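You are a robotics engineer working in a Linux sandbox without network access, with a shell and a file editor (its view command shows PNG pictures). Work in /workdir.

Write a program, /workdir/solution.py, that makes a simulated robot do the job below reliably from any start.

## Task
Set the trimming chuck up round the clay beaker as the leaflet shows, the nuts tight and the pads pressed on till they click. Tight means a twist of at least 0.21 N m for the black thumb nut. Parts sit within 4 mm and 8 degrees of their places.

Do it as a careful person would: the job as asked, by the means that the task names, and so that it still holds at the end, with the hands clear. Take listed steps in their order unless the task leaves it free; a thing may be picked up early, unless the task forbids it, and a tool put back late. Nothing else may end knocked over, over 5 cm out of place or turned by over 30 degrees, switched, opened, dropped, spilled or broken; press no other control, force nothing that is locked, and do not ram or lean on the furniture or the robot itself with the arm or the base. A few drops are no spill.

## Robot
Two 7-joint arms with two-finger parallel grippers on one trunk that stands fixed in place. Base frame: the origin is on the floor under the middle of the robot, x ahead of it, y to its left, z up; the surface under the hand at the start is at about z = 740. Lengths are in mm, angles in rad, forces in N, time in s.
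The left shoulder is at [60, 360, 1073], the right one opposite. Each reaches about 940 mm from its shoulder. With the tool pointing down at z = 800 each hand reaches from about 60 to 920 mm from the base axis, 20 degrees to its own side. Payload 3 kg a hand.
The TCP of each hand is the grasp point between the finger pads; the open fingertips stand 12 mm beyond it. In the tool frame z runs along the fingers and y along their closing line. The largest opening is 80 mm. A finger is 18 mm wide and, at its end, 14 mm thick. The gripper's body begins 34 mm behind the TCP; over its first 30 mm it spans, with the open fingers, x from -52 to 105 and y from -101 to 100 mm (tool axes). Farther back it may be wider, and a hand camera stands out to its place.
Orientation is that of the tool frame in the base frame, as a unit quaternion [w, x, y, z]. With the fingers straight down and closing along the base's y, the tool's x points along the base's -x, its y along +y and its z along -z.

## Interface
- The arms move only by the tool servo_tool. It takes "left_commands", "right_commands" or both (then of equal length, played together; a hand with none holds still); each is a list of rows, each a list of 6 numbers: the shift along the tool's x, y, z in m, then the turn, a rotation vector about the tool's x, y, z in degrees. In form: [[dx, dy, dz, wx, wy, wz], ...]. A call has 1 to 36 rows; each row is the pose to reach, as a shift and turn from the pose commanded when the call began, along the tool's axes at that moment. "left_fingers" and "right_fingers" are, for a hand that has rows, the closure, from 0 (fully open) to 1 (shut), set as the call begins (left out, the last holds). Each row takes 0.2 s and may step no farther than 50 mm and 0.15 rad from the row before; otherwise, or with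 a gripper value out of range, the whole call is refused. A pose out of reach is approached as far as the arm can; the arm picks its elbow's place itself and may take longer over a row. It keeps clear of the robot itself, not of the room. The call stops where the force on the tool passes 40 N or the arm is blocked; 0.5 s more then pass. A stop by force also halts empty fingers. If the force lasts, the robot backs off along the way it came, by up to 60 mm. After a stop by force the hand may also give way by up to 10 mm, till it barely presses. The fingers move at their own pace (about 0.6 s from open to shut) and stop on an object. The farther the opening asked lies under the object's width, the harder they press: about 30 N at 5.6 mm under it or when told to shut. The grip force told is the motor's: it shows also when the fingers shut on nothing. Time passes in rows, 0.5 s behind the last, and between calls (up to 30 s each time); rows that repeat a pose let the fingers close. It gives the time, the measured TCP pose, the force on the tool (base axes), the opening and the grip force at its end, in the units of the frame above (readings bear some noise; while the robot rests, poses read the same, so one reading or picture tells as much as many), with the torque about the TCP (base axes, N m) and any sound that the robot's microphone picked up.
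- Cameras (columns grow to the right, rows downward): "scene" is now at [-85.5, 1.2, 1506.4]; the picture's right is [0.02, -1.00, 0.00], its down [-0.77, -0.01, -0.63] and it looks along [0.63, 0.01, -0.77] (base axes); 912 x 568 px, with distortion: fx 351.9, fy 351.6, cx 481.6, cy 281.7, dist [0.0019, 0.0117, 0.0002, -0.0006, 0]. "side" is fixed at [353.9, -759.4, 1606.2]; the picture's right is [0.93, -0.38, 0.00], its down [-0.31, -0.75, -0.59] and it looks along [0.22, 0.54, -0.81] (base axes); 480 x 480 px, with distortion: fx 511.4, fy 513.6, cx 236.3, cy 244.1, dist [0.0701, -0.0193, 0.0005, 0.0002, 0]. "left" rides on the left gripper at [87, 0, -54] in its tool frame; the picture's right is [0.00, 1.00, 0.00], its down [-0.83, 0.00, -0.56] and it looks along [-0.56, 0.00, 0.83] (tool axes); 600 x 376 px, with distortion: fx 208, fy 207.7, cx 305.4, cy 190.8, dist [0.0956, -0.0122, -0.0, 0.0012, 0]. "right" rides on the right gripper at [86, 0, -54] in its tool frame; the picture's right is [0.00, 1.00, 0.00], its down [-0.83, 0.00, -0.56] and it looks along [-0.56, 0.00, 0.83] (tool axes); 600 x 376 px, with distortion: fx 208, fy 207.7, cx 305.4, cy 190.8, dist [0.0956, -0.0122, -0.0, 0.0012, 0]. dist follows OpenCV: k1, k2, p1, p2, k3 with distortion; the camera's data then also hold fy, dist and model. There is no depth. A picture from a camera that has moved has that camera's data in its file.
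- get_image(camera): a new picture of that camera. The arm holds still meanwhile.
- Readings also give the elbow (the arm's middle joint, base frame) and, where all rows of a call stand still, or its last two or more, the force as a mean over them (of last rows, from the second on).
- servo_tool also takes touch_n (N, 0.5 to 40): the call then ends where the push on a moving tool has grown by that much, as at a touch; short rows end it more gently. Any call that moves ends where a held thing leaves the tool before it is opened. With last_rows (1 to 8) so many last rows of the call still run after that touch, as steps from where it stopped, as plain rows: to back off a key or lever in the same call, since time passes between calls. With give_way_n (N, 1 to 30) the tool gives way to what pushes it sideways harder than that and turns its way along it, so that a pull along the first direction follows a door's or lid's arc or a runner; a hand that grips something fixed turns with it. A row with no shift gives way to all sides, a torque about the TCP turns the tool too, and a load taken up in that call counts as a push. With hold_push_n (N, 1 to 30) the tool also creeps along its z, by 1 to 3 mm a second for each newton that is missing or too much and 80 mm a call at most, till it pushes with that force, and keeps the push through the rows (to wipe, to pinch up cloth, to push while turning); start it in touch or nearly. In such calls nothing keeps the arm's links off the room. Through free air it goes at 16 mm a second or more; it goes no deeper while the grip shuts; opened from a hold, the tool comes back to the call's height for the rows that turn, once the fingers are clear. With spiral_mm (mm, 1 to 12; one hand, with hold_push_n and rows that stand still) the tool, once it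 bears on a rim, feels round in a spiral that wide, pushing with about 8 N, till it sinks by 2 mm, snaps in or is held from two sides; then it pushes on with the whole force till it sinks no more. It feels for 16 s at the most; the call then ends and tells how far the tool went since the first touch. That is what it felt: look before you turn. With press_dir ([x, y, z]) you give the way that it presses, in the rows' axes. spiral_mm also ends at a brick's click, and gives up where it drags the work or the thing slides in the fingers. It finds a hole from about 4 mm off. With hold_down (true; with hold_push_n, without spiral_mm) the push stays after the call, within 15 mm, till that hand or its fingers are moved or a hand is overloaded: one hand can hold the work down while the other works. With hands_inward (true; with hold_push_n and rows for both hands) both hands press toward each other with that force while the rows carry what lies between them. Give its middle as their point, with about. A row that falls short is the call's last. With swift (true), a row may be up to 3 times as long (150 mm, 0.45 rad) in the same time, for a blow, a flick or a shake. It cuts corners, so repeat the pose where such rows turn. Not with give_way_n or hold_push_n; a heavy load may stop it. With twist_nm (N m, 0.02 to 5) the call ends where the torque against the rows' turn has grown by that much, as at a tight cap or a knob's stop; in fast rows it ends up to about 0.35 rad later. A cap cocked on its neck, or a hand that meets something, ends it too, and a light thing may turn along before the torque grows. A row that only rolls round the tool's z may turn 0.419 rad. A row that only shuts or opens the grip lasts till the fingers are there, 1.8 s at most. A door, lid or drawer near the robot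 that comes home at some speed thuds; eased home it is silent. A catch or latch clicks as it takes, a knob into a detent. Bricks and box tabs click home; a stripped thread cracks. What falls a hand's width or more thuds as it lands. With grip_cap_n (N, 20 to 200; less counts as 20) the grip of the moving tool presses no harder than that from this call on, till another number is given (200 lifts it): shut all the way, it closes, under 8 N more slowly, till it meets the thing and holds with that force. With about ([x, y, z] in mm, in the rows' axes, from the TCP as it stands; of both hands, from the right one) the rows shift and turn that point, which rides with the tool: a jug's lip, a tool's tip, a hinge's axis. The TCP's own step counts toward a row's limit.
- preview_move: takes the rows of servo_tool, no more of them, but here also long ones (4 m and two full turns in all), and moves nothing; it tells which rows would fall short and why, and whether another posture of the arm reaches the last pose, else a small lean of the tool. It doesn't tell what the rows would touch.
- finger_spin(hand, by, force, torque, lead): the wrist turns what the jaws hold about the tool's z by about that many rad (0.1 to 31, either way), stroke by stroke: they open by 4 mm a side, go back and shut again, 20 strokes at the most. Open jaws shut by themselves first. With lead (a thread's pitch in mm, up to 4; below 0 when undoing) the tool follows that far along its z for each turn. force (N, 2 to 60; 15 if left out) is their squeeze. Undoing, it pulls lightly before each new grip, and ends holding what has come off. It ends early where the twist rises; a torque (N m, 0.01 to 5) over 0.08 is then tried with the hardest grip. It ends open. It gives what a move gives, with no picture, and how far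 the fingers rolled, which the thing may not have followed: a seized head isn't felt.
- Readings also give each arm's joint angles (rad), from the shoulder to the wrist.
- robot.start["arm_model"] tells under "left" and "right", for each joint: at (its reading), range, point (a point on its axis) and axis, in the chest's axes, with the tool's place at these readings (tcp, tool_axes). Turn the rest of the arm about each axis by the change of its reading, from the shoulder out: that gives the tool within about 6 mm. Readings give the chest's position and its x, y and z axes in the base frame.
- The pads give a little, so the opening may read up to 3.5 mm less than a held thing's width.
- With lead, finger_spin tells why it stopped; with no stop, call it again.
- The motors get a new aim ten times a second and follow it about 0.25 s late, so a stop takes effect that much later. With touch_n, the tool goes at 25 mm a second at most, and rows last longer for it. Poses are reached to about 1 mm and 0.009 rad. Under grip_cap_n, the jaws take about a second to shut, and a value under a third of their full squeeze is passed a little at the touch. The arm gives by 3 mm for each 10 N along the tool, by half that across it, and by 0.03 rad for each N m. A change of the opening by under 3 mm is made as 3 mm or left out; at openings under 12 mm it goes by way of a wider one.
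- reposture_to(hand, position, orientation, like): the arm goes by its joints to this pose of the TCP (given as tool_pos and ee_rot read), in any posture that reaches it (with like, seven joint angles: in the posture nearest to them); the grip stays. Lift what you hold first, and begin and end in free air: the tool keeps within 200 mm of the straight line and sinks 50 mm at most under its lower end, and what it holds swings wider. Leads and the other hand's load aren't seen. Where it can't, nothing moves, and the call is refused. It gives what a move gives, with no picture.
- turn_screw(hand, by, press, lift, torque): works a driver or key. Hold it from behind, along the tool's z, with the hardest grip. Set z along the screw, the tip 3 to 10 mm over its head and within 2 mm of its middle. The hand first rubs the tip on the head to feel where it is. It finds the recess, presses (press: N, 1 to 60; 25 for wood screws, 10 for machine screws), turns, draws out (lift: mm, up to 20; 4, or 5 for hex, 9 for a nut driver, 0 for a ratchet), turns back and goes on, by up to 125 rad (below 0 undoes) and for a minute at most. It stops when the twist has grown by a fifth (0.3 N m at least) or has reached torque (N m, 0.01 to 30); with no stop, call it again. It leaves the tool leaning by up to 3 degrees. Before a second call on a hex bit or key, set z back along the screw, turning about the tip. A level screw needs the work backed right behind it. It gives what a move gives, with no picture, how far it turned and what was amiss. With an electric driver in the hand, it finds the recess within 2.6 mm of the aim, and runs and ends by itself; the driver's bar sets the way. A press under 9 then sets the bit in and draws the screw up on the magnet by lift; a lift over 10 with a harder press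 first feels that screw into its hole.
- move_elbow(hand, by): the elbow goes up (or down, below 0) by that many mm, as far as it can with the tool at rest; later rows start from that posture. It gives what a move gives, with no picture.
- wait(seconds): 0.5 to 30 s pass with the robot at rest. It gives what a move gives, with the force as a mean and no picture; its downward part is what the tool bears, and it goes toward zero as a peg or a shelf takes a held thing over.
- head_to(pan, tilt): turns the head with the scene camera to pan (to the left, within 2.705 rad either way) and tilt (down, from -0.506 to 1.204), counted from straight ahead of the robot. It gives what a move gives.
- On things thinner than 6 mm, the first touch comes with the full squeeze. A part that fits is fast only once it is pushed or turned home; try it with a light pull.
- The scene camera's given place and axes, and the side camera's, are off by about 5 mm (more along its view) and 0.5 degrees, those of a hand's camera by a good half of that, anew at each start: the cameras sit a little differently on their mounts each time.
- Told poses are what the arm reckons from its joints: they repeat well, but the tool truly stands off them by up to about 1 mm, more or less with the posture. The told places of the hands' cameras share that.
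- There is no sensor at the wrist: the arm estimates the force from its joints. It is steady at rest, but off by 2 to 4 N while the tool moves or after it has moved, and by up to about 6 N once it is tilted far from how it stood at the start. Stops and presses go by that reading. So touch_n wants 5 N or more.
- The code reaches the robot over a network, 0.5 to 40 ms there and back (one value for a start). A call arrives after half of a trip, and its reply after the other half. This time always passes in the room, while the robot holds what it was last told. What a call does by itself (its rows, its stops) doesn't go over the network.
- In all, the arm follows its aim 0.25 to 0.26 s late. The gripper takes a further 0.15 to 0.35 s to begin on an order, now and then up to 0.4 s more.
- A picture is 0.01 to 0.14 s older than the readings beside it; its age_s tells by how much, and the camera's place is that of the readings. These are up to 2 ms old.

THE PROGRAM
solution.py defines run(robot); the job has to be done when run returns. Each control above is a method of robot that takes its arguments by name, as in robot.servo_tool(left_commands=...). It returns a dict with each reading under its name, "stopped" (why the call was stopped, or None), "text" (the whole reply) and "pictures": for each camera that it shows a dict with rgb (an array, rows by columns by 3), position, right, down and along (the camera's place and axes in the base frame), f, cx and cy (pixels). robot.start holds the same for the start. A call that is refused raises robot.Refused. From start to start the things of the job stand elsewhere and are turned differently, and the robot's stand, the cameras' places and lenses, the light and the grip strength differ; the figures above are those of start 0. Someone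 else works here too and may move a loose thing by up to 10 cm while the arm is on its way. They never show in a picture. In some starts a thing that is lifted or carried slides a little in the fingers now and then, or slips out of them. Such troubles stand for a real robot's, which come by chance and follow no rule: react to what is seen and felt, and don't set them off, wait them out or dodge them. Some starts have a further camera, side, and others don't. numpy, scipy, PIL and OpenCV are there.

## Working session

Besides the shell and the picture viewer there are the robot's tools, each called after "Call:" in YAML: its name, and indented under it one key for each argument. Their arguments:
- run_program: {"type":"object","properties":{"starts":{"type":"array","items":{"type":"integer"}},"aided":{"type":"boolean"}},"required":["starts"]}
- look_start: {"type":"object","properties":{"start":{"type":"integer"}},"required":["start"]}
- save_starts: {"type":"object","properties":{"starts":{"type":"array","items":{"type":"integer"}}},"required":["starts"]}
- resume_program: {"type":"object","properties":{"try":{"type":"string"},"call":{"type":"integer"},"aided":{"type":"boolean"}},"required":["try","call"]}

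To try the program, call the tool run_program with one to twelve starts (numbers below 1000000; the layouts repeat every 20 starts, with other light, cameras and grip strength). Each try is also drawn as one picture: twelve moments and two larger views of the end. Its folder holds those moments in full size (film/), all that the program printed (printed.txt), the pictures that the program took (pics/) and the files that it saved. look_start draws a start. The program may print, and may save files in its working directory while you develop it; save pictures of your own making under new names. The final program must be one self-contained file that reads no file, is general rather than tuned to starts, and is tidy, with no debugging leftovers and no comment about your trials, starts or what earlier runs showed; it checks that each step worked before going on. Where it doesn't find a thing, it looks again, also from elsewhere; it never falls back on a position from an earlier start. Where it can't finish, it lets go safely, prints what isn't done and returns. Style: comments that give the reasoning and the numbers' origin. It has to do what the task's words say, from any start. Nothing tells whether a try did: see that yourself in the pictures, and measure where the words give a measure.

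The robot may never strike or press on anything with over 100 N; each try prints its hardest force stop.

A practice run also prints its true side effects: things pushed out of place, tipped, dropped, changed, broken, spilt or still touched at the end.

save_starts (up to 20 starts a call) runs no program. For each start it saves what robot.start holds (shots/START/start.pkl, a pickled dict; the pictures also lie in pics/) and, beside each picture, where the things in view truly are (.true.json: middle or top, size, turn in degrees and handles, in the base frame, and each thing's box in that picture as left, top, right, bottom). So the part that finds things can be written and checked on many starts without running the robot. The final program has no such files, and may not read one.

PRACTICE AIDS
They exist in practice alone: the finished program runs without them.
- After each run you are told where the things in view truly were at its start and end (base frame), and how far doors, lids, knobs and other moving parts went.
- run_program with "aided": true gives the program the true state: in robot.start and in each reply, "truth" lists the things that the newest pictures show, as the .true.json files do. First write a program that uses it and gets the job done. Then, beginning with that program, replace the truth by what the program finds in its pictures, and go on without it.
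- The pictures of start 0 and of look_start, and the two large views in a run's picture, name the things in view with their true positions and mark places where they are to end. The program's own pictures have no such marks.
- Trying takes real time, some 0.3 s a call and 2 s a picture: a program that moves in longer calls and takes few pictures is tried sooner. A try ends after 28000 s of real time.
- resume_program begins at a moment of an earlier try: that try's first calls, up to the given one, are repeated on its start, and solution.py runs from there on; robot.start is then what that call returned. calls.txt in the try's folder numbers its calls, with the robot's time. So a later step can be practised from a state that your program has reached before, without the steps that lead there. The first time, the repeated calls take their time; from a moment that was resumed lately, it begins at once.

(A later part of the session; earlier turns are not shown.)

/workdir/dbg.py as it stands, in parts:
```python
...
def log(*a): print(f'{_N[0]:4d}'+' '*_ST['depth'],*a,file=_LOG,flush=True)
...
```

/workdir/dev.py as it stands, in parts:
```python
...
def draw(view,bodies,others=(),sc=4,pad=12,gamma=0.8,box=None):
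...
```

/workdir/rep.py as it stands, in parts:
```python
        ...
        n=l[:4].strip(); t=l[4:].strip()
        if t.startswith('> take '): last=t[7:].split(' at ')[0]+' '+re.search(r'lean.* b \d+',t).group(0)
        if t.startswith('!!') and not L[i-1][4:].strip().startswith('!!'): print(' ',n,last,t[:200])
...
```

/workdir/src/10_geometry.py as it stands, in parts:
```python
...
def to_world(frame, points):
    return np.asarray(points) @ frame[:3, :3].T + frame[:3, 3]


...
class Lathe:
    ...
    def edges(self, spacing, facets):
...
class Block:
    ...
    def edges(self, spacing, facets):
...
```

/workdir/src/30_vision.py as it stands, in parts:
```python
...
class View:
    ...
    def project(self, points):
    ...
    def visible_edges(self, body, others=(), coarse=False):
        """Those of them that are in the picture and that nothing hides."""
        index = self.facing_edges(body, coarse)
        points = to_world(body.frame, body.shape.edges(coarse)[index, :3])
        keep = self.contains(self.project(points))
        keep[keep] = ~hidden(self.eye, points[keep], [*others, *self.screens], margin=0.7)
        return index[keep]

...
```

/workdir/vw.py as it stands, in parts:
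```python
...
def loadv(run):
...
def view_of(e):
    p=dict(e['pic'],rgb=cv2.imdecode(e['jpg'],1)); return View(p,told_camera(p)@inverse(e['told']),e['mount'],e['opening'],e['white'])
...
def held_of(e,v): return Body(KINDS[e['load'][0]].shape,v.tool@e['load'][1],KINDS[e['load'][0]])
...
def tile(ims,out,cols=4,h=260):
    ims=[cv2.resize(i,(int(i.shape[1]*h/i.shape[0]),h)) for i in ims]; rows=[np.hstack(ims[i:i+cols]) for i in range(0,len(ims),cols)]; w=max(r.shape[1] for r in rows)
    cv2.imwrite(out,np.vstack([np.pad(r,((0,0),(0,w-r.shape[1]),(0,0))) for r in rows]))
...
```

```bash
cd /workdir && sed -n '/^1103/,$p' runs/027_start113/log.txt | cut -c1-220 | head -60; cat runs/027_start113/printed.txt | tail -5; grep -h " hold " runs/0[12][0-9]_*/log.txt | ./py -c "
import sys,re,numpy as np
for l in sys.stdin:
    v=np.array(re.search(r'\[(.*?)\]',l).group(1).split(),float)
    if np.linalg.norm(v[:3])>1.5 and 'truth' in l: print(l.strip()[:130])
"
```

```text
1103    . pic 158 left
1103    = 0.58 post[551.8 124.8 756.8] t90
1103 > move_toward post@[ 594.2 -112.6  781.6]
1103  > take left post at [551.8 124.8 756.8] cost 2.3 lean 30 b 60 open 22 to [520.1 107.5 756.8]
1104   . servo l 8 t1823 [583.5 124.1 806.1] F [-1.8 -1.  -0.1] Tz-0.03 w21.8 y-180.05 {'left_fingers': 0.72} 
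1105   . move_ l 0 t1824 [582.8 123.7 806.1] F [-0.2 -1.1 -1.3] Tz-0.02 w21.8 y-179.94 {'hand': 'left', 'by': 200} 
1106   . servo l 2 t1825 [584.  125.8 785.4] F [-1.3 -1.7  0.7] Tz-0.12 w21.8 y-179.97  
1107   . servo l 2 t1826 [583.9 125.8 785.4] F [-1.3 -1.7  0.7] Tz-0.12 w21.8 y-179.94  
1108   . pic 159 left
1108   last look 0.64 post[551.8 124.8 756.9] t90
1109   . servo l 2 t1827 [583.6 124.7 780.2] F [ 0.2 -1.4 -0.6] Tz-0.11 w21.8 y-179.87  
1110   . servo l 3 t1828 [583.2 123.9 767.6] F [-0.5 -0.5  1.2] Tz-0.01 w21.8 y-180.55 {'touch_n': 9} 
1111   . servo l 2 t1829 [583.3 125.1 768.7] F [-1.  -0.6 -0.2] Tz-0.07 w21.8 y-179.97  
1112   . servo l 1 t1830 [583.9 125.1 768.4] F [-0.7 -0.1 -0.4] Tz-0.03 w8.8 y-179.97 {'grip_cap_n': 200, 'left_fingers': 1.0} 
1113   . servo l 5 t1831 [584.1 124.9 795.3] F [-0.5 -1.2 -2.9] Tz0.02 w8.8 y-179.97  
1113  > lay_down left post at [551.8 124.8 756.9] cost 2.3 lean 30 b 60 open 22 to [520.1 107.5 756.8]
1113   > put left post@[520.1 107.5 756.8] 
1114    . servo l 1 t1832 [584.3 125.2 802.8] F [-1.7 -1.6 -2.7] Tz-0.07 w8.8 y-179.97  
1115    . servo l 6 t1834 [578.7 141.  804.5] F [-0.8 -1.9 -0.5] Tz0.04 w8.8 y-150.21  
1116    . servo l 2 t1835 [577.4 141.5 784.5] F [-1.3 -0.7  0.1] Tz0.05 w8.8 y-149.68  
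1117    . servo l 1 t1836 [577.2 141.3 784.5] F [-1.1 -0.8  0. ] Tz0.05 w8.8 y-149.67  
1118    . pic 160 left
1118    chuck plate [-1.3 -1.6  0.8  0.1  0.  -0. ] a0.60
1119    . servo l 2 t1837 [577.  141.1 794.5] F [-1.4 -0.9 -1.4] Tz0.03 w8.8 y-149.68  
1120    . servo l 1 t1838 [577.1 140.9 794.3] F [-1.4 -0.9 -1.4] Tz0.03 w8.8 y-149.67  
1121    . pic 161 left
1121    hold [ 5.5  0.1  3.7 -0.1 11.1 -0.1] a0.25 truth [ 3.2  1.8 -5.9] tilt 79.0/90
1122    . servo l 4 t1839 [578.6 140.8 775.2] F [-1.8 -2.8  0.6] Tz-0.03 w8.8 y-149.90  ['stopped in row 4 (left hand): the force on the tool passed its limit at 53 N (the readings are from after the stop); the commanded
1122    !! Mishap('stopped in row 4 (left hand): the force on the tool passed its limit at 53 N (the readings are from after the stop); the commanded pose is now the measured one')
1122   !! Mishap('stopped in row 4 (left hand): the force on the tool passed its limit at 53 N (the readings are from after the stop); the commanded pose is now the measured one')
1122  !! Mishap('stopped in row 4 (left hand): the force on the tool passed its limit at 53 N (the readings are from after the stop); the commanded pose is now the measured one')
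1123 . servo l 4 t1840 [578.1 140.4 794.9] F [-2.8 -1.1 -2.9] Tz0.02 w8.8 y-149.98  
1124 . servo l 4 t1842 [578.1 140.5 815.2] F [-1.9 -0.3 -2. ] Tz0.17 w8.8 y-149.98  
Trying again: injected washer.
Trying again: stopped in row 4 (left hand): the force on the tool passed its limit at 53 N (the readings are from after the stop); the commanded pose is now the measured one.
Not finished: there is no room to put the post down. Fitted so far: {'cork mat': 1, 'cone': 1, 'jaw': 3, 'washer': 3, 'thumb nut': 3, 'post': 2}.
The hands could not be cleared: there is no room to put the post down.
calls [1124, 161] cpu 131
455   hold [-2.9 -0.   2.4 -0.1 -1.5 -0. ] a0.60 o0.00 truth [ 2.3  1.7 -2.4] tilt 1.3/2
1030   hold [-0.7  0.2  2.6 -0.4  0.1  0. ] a0.63 truth [-0.4 -0.9 -0.3] tilt 0.1/0
930   hold [-0.4 -0.1  2.5  0.   1.6 -0. ] a0.57 truth [ 0.1 -0.  -0.3] tilt 1.8/1
1018   hold [-1.4  0.1  1.1 -0.1  0.1  0.1] a0.61 truth [ 1.8 -1.   0.5] tilt 0.7/2
1278    hold [-1.7 -0.3  1.9  0.2 -3.2 -0.2] a0.61 truth [-0.6 -1.2  0.3] tilt 3.2/3
408    hold [ 0.1  0.3  1.5  0.2 -0.1  0.9] a0.12 truth [-0.4  0.  -2. ] tilt 18.0/29
312   hold [-0.3 -0.   1.7 -0.  -0.2 -0.2] a0.16 truth [-0.4 -0.4  0.6] tilt 0.6/0
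1205   hold [11.7  0.2  2.6 -0.1 18.1  0.1] a0.45 truth [ 1.2 -0.8 -1.7] tilt 18.2/166
930   hold [-2.6 -0.  -0.8  0.1 -5.9  0. ] a0.31 truth [ 1.4 -0.9  0.3] tilt 5.8/0
253   hold [-0.3 -0.   3.6  0.   0.4 -0. ] a0.13 truth [ 1.   0.1 -0.9] tilt 0.3/0
1147   hold [-2.6 -0.3  0.3  0.1 -5.2 -0.1] a0.35 truth [ 0.2 -0.5  0.3] tilt 4.9/5
332   hold [-0.  -0.1  4.   0.  -0.4 -0. ] a0.15 truth [ 0.3 -0.7 -0.1] tilt 0.5/0
359   hold [-1.  -0.1  3.8 -0.  -0.2 -0. ] a0.12 truth [ 0.2 -0.8 -0.2] tilt 0.0/0
1128   hold [-3.  -0.3  0.7  0.1 -6.2 -0.1] a0.35 truth [ 2.2 -0.1 -1.9] tilt 6.1/179
398   hold [ 0.5 -0.2  1.5 -0.  -0.1 -0. ] a0.13 truth [ 1.5 -0.7  1.8] tilt 0.3/4
1817     hold [ 1.8  0.4  3.3 -0.1  4.8 -0.1] a0.80 truth [-0.6  0.3 -3.9] tilt 94.7/89
2253    hold [ 4.7 -0.2  4.4 -0.1 -6.   0.1] a0.38 truth [-0.1  0.3 -8.6] tilt 6.1/21
1121    hold [ 5.5  0.1  3.7 -0.1 11.1 -0.1] a0.25 truth [ 3.2  1.8 -5.9] tilt 79.0/90
235   hold [-0.1 -0.   2.2 -0.1 -0.9 -0. ] a0.10 truth [-0.1  0.7  0.3] tilt 1.2/1
989   hold [ -4.6   0.1   3.8  -0.1 -12.1  -0. ] a0.35 truth [ 3.7 -1.  -3.3] tilt 12.2/0
1001   hold [ 1.9 -0.2  3.8  0.1  6.7  0. ] a0.45 truth [ 0.6  0.5 -8.1] tilt 7.0/12
1072   hold [13.5 -0.5  5.2  0.1 18.4 -0.2] a0.34 truth [  1.4  -2.6 -12.9] tilt 18.1/2
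1078   hold [ -3.3  -0.    3.5   0.1 -12.1  -0.2] a0.42 truth [ -0.9   5.2 -12.3] tilt 11.7/16
```

```bash
cd /workdir && grep -v "^ *[0-9]* *\. s" runs/027_start107/log.txt | tail -75 | cut -c1-170; ls runs/027_start107 runs/027_start107/film
```

```text
1227   . pic 185 left
1231   . pic 186 right
1234   . pic 187 right
1234   > inspect pad[951.7 525.7 750.8] t93
1234    !! Mishap('the pad is out of reach')
1234   !! Mishap('the pad is out of reach')
1234  > take_stock
1234  > move_toward pad@[756.7 -76.7 836.7]
1234   > take right pad at [ 639.8 -284.   765.1] cost 0.8 lean 0 b 0 open 35 to [756.7 -76.7 836.7]
1238    . pic 188 right
1238    last look 0.77 pad[ 640.1 -283.9  765.1] t0
1243   > put right pad@[756.7 -76.7 836.7] 
1248    . pic 189 right
1248    chuck plate [-0.2  0.1 -0.2 -0.   0.  -0.1] a0.66 post [ 0.1  0.6 -0.2  0.7  0.4 -0.1] a0.28
1248    hold [-0.6  0.1 -0.1 -0.1  0.3 -0. ] a0.54 truth [-0.2  0.1  0.3] tilt 0.2/2
1251    !! Mishap('stopped in row 2 (right hand): the force on the tool passed its limit at 40 N (the readings are from after the stop); the commanded pose is now the mea
1251   !! Mishap('stopped in row 2 (right hand): the force on the tool passed its limit at 40 N (the readings are from after the stop); the commanded pose is now the meas
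1251  > lay_down right pad at [758.7 -74.7 872.7] cost 1.0 lean 0 b 0 open 22.7 to [570.  125.3 752. ]
1251   > put right pad@[570.  125.3 752. ] 
1256    . pic 190 right
1256    chuck plate [ 0.2  0.2  0.1  0.  -0.  -0.7] a0.46
1256    hold [-0.7  0.1 -0.5 -0.1  1.6  0. ] a0.55 truth [ 0.8 -0.2 -0.8] tilt 1.4/1
1259    . pic 191 right
1259    chuck plate [-1.2  0.2 -0.2 -0.  -0.   0.1] a0.34
1259    hold [ 0.1 -0.   0.  -0.1  0.7  0. ] a0.60 truth [ 0.5 -0.5 -1.2] tilt 0.9/1
1263   > inspect pad[570.  125.3 765. ] t0
1269    . pic 192 left
1272    . pic 193 left
1272    = 0.79 pad[570.5 125.5 765.1] t0
1272  > take_stock
1272  > move_toward pad@[756.  -76.6 836.4]
1272   > take right pad at [570.5 125.5 765.1] cost 1.5 lean 0 b 0 open 35 to [756.  -76.6 836.4]
1280    . pic 194 right
1280    last look 0.76 pad[570.2 125.5 765.1] t0
1285   > put right pad@[756.  -76.6 836.4] 
1290    . pic 195 right
1290    chuck plate [ 1.2 -0.5  0.2 -0.   0.   0.7] a0.72 post [ 1.6 -0.6  0.2 -0.1 -0.7  0.7] a0.73
1290    hold [-0.6 -0.  -0.2 -0.   1.8 -0. ] a0.55 truth [ 0.5  0.1 -0.7] tilt 1.7/1
1293    . pic 196 right
1293    chuck plate [-0.   0.   0.   0.   0.   0.1] a0.68 post [-0.2 -0.1  0.   0.1  0.4  0.1] a0.76
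1293    hold [-0.5 -0.   0.5 -0.   0.9  0. ] a0.62 truth [ 0.5  0.9 -0.6] tilt 1.2/0
1298   > confirm right pad@[757.2 -77.3 836.7]
1300    . pic 197 right
1300    chuck plate [-0.3  0.1 -0.  -0.  -0.  -0.1] a0.68
1300    = pad[757.4 -75.8 849.5] t0 0.63@836 0.50@839 0.27@844 0.23@847
1300   = pad[757.4 -75.8 849.5] t0
1300  > press_pad pad[757.4 -75.8 849.5] t0
1308   = True
1308  > press_pad pad[757.4 -75.8 849.5] t0
1308   = True
1308 > fit_pad post[694.5 -38.1 816.6] t0 post@[694.7 -37.8 781.6]
1308  > move_toward pad@[694.8 -38.  836.6]
1308   > take right pad at [ 751.7 -461.6  751. ] cost 11.7 lean 51 b 40 open 35 to [694.8 -38.  836.6]
1313    . pic 198 right
1313    last look 0.74 pad[ 751.9 -461.2  751. ] t91
1318   > put right pad@[694.8 -38.  836.6] 
1324    . pic 199 right
1324    chuck plate [-0.2 -0.1  0.2 -0.   0.  -0.3] a0.64 post [ 0.4  0.   0.1 -0.3  0.6 -0.3] a0.47
1324    hold [-0.1 -0.  -0.1  0.   0.1 -0. ] a0.60 
1327    . pic 200 right
1327    chuck plate [ 0.2 -0.1  0.2 -0.   0.  -0.2] a0.60 post [ 0.1 -0.   0.2 -0.3  0.2 -0.2] a0.55
1327    hold [-0.  -0.1  0.   0.   0.1 -0. ] a0.57 
1331   > confirm right pad@[695.8 -37.7 836.9]
1333    . pic 201 right
1333    chuck plate [-0.1 -0.1 -0.1  0.  -0.   0.5] a0.54
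1333    = pad[695.2 -38.  849.9] t0 0.65@837 0.25@840 0.24@843 0.16@847
1333   = pad[695.2 -38.  849.9] t0
1333  > press_pad pad[695.2 -38.  849.9] t0
1341   = True
1341  > press_pad pad[695.2 -38.  849.9] t0
1341   = True
1341 > fit_pad post[ 693.  -112.5  816.8] t0 post@[ 693.  -112.5  781.8]
1341  > move_toward pad@[ 693.2 -112.5  836.8]
1341   !! Unfinished('the pad can not be gripped where it lies')
1341  !! Unfinished('the pad can not be gripped where it lies')
runs/027_start107:
calls.txt
film
film.png
log.txt
pics
printed.txt
solution.py
views.pkl
views160.pkl
views80.pkl

runs/027_start107/film:
00_0s.png
01_54s.png
02_122s.png
03_200s.png
04_316s.png
05_489s.png
06_778s.png
07_965s.png
08_1194s.png
09_1471s.png
10_1927s.png
11_2298s.png
```

```bash
cd /workdir && cat > tmp/h1.py <<'E'
from vw import *
import re
ims=[]
for f in sorted(glob.glob('runs/02[5-7]_*/log.txt')):
    L=open(f).read().split('\n'); run=f.split('/')[1]; E=None; last=''
    for i,l in enumerate(L):
        if '> take ' in l: last=l
        if ' hold ' in l and ' post at' in last:
            v=np.array(re.search(r'\[(.*?)\]',l).group(1).split(),float)
            if np.linalg.norm(v[:3])>2:
                E=E or loadv(run); n=int(l[:4])
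                if n not in E: continue
                e=E[n]; V=view_of(e); h=held_of(e,V)
                print(len(ims)//2,run,re.search(r'lean.* b \d+',last).group(0),l.strip()[:120],'axis in tool',e['load'][1][:3,2].round(2))
                a=draw(V,[h],scale=1) if False else None
                im=V.rgb[...,::-1].copy(); big=cv2.resize(im,None,fx=3,fy=3,interpolation=cv2.INTER_CUBIC); b2=big.copy()
                uv=V.project(to_world(h.frame,h.shape.edges()[V.visible_edges(h),:3]))
                for p in uv: cv2.circle(b2,tuple(int(x) for x in (p*3+1)),1,(0,255,0),-1)
                c=(V.project(h.middle)*3).astype(int); lo=np.maximum(c-(150,220),0)
                ims+=[x[lo[1]:lo[1]+440,lo[0]:lo[0]+300] for x in (big,b2)]
tile(ims[:24],'tmp/h1.png',8,330)
E
./py tmp/h1.py
```

```text
0 026_start104 lean 61 b 30 1205   hold [11.7  0.2  2.6 -0.1 18.1  0.1] a0.45 truth [ 1.2 -0.8 -1.7] tilt 18.2/166 axis in tool [-0.5   0.   -0.87]
1 026_start105 lean 0 b 0 930   hold [-2.6 -0.  -0.8  0.1 -5.9  0. ] a0.31 truth [ 1.4 -0.9  0.3] tilt 5.8/0 axis in tool [ 0.01  0.   -1.  ]
2 026_start115 lean 59 b 35 1147   hold [-2.6 -0.3  0.3  0.1 -5.2 -0.1] a0.35 truth [ 0.2 -0.5  0.3] tilt 4.9/5 axis in tool [-0.56 -0.   -0.83]
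3 027_start107 lean 44 b 45 1128   hold [-3.  -0.3  0.7  0.1 -6.2 -0.1] a0.35 truth [ 2.2 -0.1 -1.9] tilt 6.1/179 axis in tool [-0.71 -0.   -0.71]
4 027_start112 lean 60 b 120 1817     hold [ 1.8  0.4  3.3 -0.1  4.8 -0.1] a0.80 truth [-0.6  0.3 -3.9] tilt 94.7/89 axis in tool [-0.87  0.    0.5 ]
5 027_start112 lean 41 b 50 2253    hold [ 4.7 -0.2  4.4 -0.1 -6.   0.1] a0.38 truth [-0.1  0.3 -8.6] tilt 6.1/21 axis in tool [-0.75  0.01 -0.66]
6 027_start113 lean 30 b 60 1121    hold [ 5.5  0.1  3.7 -0.1 11.1 -0.1] a0.25 truth [ 3.2  1.8 -5.9] tilt 79.0/90 axis in tool [ 0.87  0.   -0.49]
7 027_start119 lean 0 b 0 989   hold [ -4.6   0.1   3.8  -0.1 -12.1  -0. ] a0.35 truth [ 3.7 -1.  -3.3] tilt 12.2/0 axis in tool [ 0.  0. -1.]
8 027_start119 lean 0 b 0 1001   hold [ 1.9 -0.2  3.8  0.1  6.7  0. ] a0.45 truth [ 0.6  0.5 -8.1] tilt 7.0/12 axis in tool [ 0.21 -0.   -0.98]
9 027_start119 lean 38 b 50 1072   hold [13.5 -0.5  5.2  0.1 18.4 -0.2] a0.34 truth [  1.4  -2.6 -12.9] tilt 18.1/2 axis in tool [-0.76 -0.   -0.65]
10 027_start119 lean 38 b 50 1078   hold [ -3.3  -0.    3.5   0.1 -12.1  -0.2] a0.42 truth [ -0.9   5.2 -12.3] tilt 11.7/16 axis in tool [-0.93  0.   -0.37]
```

View /workdir/tmp/h1.png

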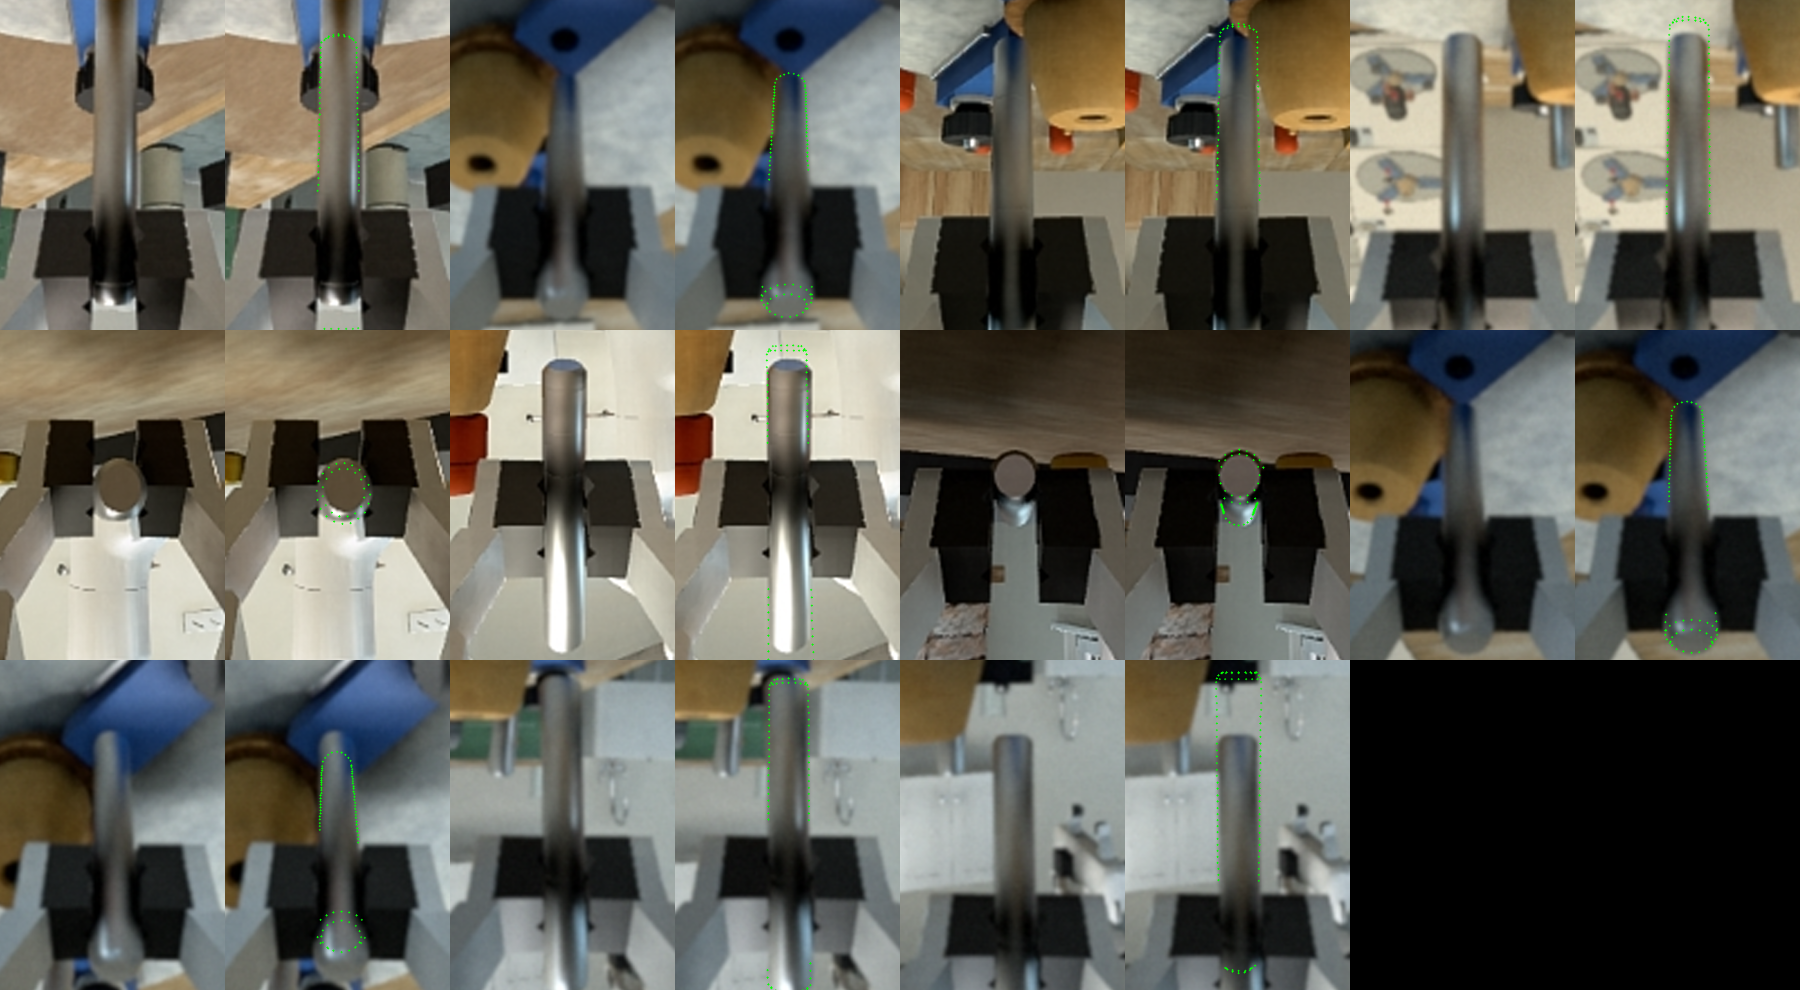

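```bash
cd /workdir && cat > tmp/h2.py <<'E'
from vw import *
import re
out=[]
for f in sorted(glob.glob('runs/0[12][0-9]_*/log.txt')):
    L=open(f).read().split('\n'); run=f.split('/')[1]; E=None; last=''; k=0
    for i,l in enumerate(L):
        if '> take ' in l: last=l; k=0
        if ' hold ' in l and ' post at' in last:
            E=E or loadv(run); n=int(l[:4])
            ch=[j for j in range(i-6,i) if ' chuck ' in L[j]]
            if not ch: continue
            n0=int(L[ch[-1]][:4])
            if n0 not in E or not E[n0]['load']: continue
            if k==0: first=E[n0]['load'][1]
            out.append(dict(run=run,n=n0,e=E[n0],e2=E[n] if n!=n0 and n in E else None,k=k,first=first,b=re.search(r'lean.* b \d+',last).group(0),line=l.strip())); k+=1
pickle.dump(out,open('/tmp/postholds.pkl','wb'))
print(len(out),sum(bool(o['e']['truth']) for o in out))
o=[o for o in out if o['e']['truth']][-1]
print([t for t in o['e']['truth'] if 'post' in t['name']])
E
time ./py tmp/h2.py; sed -n '/^ 98[0-9]/p;/^ 99[0-9]/p;/^10[01][0-9]/p' runs/027_start119/log.txt | cut -c1-200 | tail -52
```

```text
258 165
[{'name': 'steel chuck post', 'centre': [646.0, 111.0, 817.0], 'size': [10.0, 10.0, 70.0], 'yaw': -105.0, 'tilt': 5, 'foot_top_z': [782.0, 852.0]}, {'name': 'steel chuck post', 'centre': [644.0, 35.0, 853.0], 'size': [10.0, 10.0, 70.0], 'yaw': -122.0, 'tilt': 5, 'foot_top_z': [818.0, 889.0]}, {'name': 'steel chuck post', 'centre': [706.0, 75.0, 817.0], 'size': [10.0, 10.0, 70.0], 'yaw': -90.0, 'tilt': 0, 'foot_top_z': [782.0, 852.0]}]
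 983   . servo r 7 t1716 [644.  111.3 924.9] F [ 1.4  0.  -1. ] Tz-0.05 w9.9 y-15.74  
 984   . servo r 5 t1718 [643.6 113.4 874.4] F [ 1.4 -2.2  0.9] Tz-0.13 w9.9 y-16.32  
 985   . servo r 1 t1718 [643.6 113.4 874.6] F [ 1.5 -2.   0.2] Tz-0.15 w9.9 y-16.32  
 986   . pic 140 right
 986   chuck plate [ 0.3 -0.3  0.  -0.  -0.  -0.1] a0.67 jaw [-0.  -0.3 -0.  -0.  -0.   0.2] a0.70
 987   . servo r 2 t1720 [643.4 113.4 885.1] F [ 0.  -0.8  1.1] Tz-0.22 w9.9 y-16.32  
 988   . servo r 1 t1720 [643.5 113.2 884.6] F [ 0.  -0.7  0.8] Tz-0.22 w9.9 y-16.32  
 989   . pic 141 right
 989   hold [ -4.6   0.1   3.8  -0.1 -12.1  -0. ] a0.35 truth [ 3.7 -1.  -3.3] tilt 12.2/0
 990   . servo r 4 t1722 [644.8 111.8 866.7] F [ 0.7  0.3 -1.7] Tz-0.12 w9.9 y-15.75  
 991   . servo r 1 t1722 [644.8 111.7 866.3] F [ 1.   0.2 -3.1] Tz-0.07 w9.9 y-15.74  
 992   . pic 142 right
 992   chuck plate [ 0.  -0.2  0.  -0.   0.   0.2] a0.62 jaw [-0.1 -0.3  0.1 -0.   0.   0. ] a0.57
 993   . servo r 2 t1723 [645.  111.9 876.1] F [ 3.  -1.6 -0.4] Tz-0.27 w9.9 y-15.74  
 994   . servo r 1 t1724 [644.9 111.9 875.9] F [ 3.1 -1.7 -0.4] Tz-0.27 w9.9 y-15.74  
 995   . pic 143 right
 995   hold [0. 0. 0. 0. 0. 0.] a0.29 truth [ 2.8 -0.8 -4.4] tilt 0.3/12
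 996   . servo r 2 t1725 [644.7 111.8 867.2] F [ 1.7 -1.9 -2.1] Tz-0.07 w9.9 y-15.72  
 997   . servo r 1 t1726 [644.5 111.5 866.4] F [ 2.1 -1.6 -0.2] Tz-0.05 w9.9 y-15.72  
 998   . pic 144 right
 998   chuck plate [-0.2 -0.1  0.3 -0.   0.  -0.1] a0.61 jaw [-0.1 -0.1  0.3 -0.   0.   0. ] a0.57
 999   . servo r 2 t1727 [644.8 111.8 876.2] F [ 2.  -1.9 -1.1] Tz-0.31 w9.9 y-15.72  
1000   . servo r 1 t1728 [644.7 111.8 876.3] F [ 1.9 -1.9 -1.3] Tz-0.31 w9.9 y-15.72  
1001   . pic 145 right
1001   hold [ 1.9 -0.2  3.8  0.1  6.7  0. ] a0.45 truth [ 0.6  0.5 -8.1] tilt 7.0/12
1002   . servo r 2 t1729 [643.8 111.9 869.8] F [ 0.8  0.  -2.1] Tz0.02 w9.9 y-16.22  
1003   . servo r 2 t1730 [643.6 112.2 869.1] F [ 1.6 -1.9 -1.3] Tz-0.08 w9.9 y-15.65  
1004   . servo r 18 t1734 [644.  112.7 857.7] F [ 0.4 -2.9  8.2] Tz0.00 w9.9 y-15.78 {'hold_push_n': 7} 
1005   . servo r 12 t1736 [643.5 111.7 857.9] F [1.3 1.  6. ] Tz0.07 w9.9 y-15.76 {'hold_push_n': 7} 
1006   . servo r 35 t1742 [647.8 111.5 839.8] F [ 1.4 -0.8  0.9] Tz-0.06 w9.9 y-15.86 {'hold_push_n': 8, 'spiral_mm': 3} ['the right tool went since the first touch: [4.2, -0.3, -18.0]', 'stopped in r
1007   . servo r 1 t1744 [647.8 111.5 839.8] F [ 1.7 -0.6 -0.3] Tz-0.07 w17.9 y-15.86 {'right_fingers': 0.78} 
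1008   . servo r 6 t1746 [647.7 111.6 869.6] F [0.6 0.5 0.6] Tz-0.24 w17.9 y-15.86  
1008  > confirm right post@[643.4 111.9 782.3]
1009   . servo r 2 t1747 [647.6 111.5 869.6] F [0.5 0.3 0.7] Tz-0.25 w34.9 y-15.86 {'right_fingers': 0.56} 
1010   . pic 146 right
1010   chuck plate [ 0.3  0.1 -0.4 -0.   0.   0.1] a0.60
1010   > inspect post[643.3 112.  816.9] t1 post[644.4 111.6 820.4] t1 post[643.5 111.9 823.9] t0 post[643.3 111.9 827.4] t1 post[643.6 111.9 830.9] t1 post[642.9 112.1 834.4] t1 post[644.3 111.6 837.
1011    . servo r 1 t1748 [647.6 111.8 889.8] F [ 1.9 -1.2 -0.2] Tz-0.16 w34.9 y-15.86  
1012    . servo r 19 t1753 [ 381.4 -579.7 1049.2] F [1.4 0.3 1.4] Tz-0.16 w34.9 y0.11  
1013    . servo l 14 t1757 [643.1 113.5 891.4] F [-1.3  1.   0.1] Tz0.06 w80.0 y-89.84 {'left_fingers': 0.0} 
1014    . servo l 2 t1759 [642.9 112.8 890.2] F [-1.6  0.8  0.4] Tz0.04 w80.0 y-89.84  
1015    . pic 147 left
1016    . servo l 12 t1762 [643.9 111.9 892.6] F [-2.6  0.6  1.5] Tz0.16 w80.0 y-0.11 {'left_fingers': 0.0} 
1017    . servo l 2 t1763 [643.9 112.  892.7] F [-2.4  0.8  1.6] Tz0.17 w80.0 y-0.34  
1018    . pic 148 left
1018    = 0.49 post[645.5 111.5 820.5] t0 0.45@782 0.54@785 0.47@789 0.42@792
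1018   !! Mishap('the post is not plainly in its place')
1018  !! Mishap('the post is not plainly in its place')
1018 > take_stock
1018 > move_toward post@[643.7 112.  781.9]
1018  > take left post at [645.5 111.5 820.5] cost 0.4 lean 0 b 0 open 22 to [643.7 112.  781.9]
1019   . servo l 12 t1768 [645.1 111.9 878.9] F [-0.6  1.   1.5] Tz0.02 w21.4 y-90.16 {'left_fingers': 0.72} 
real	0m3.746s
user	0m0.893s
sys	0m0.976s
```

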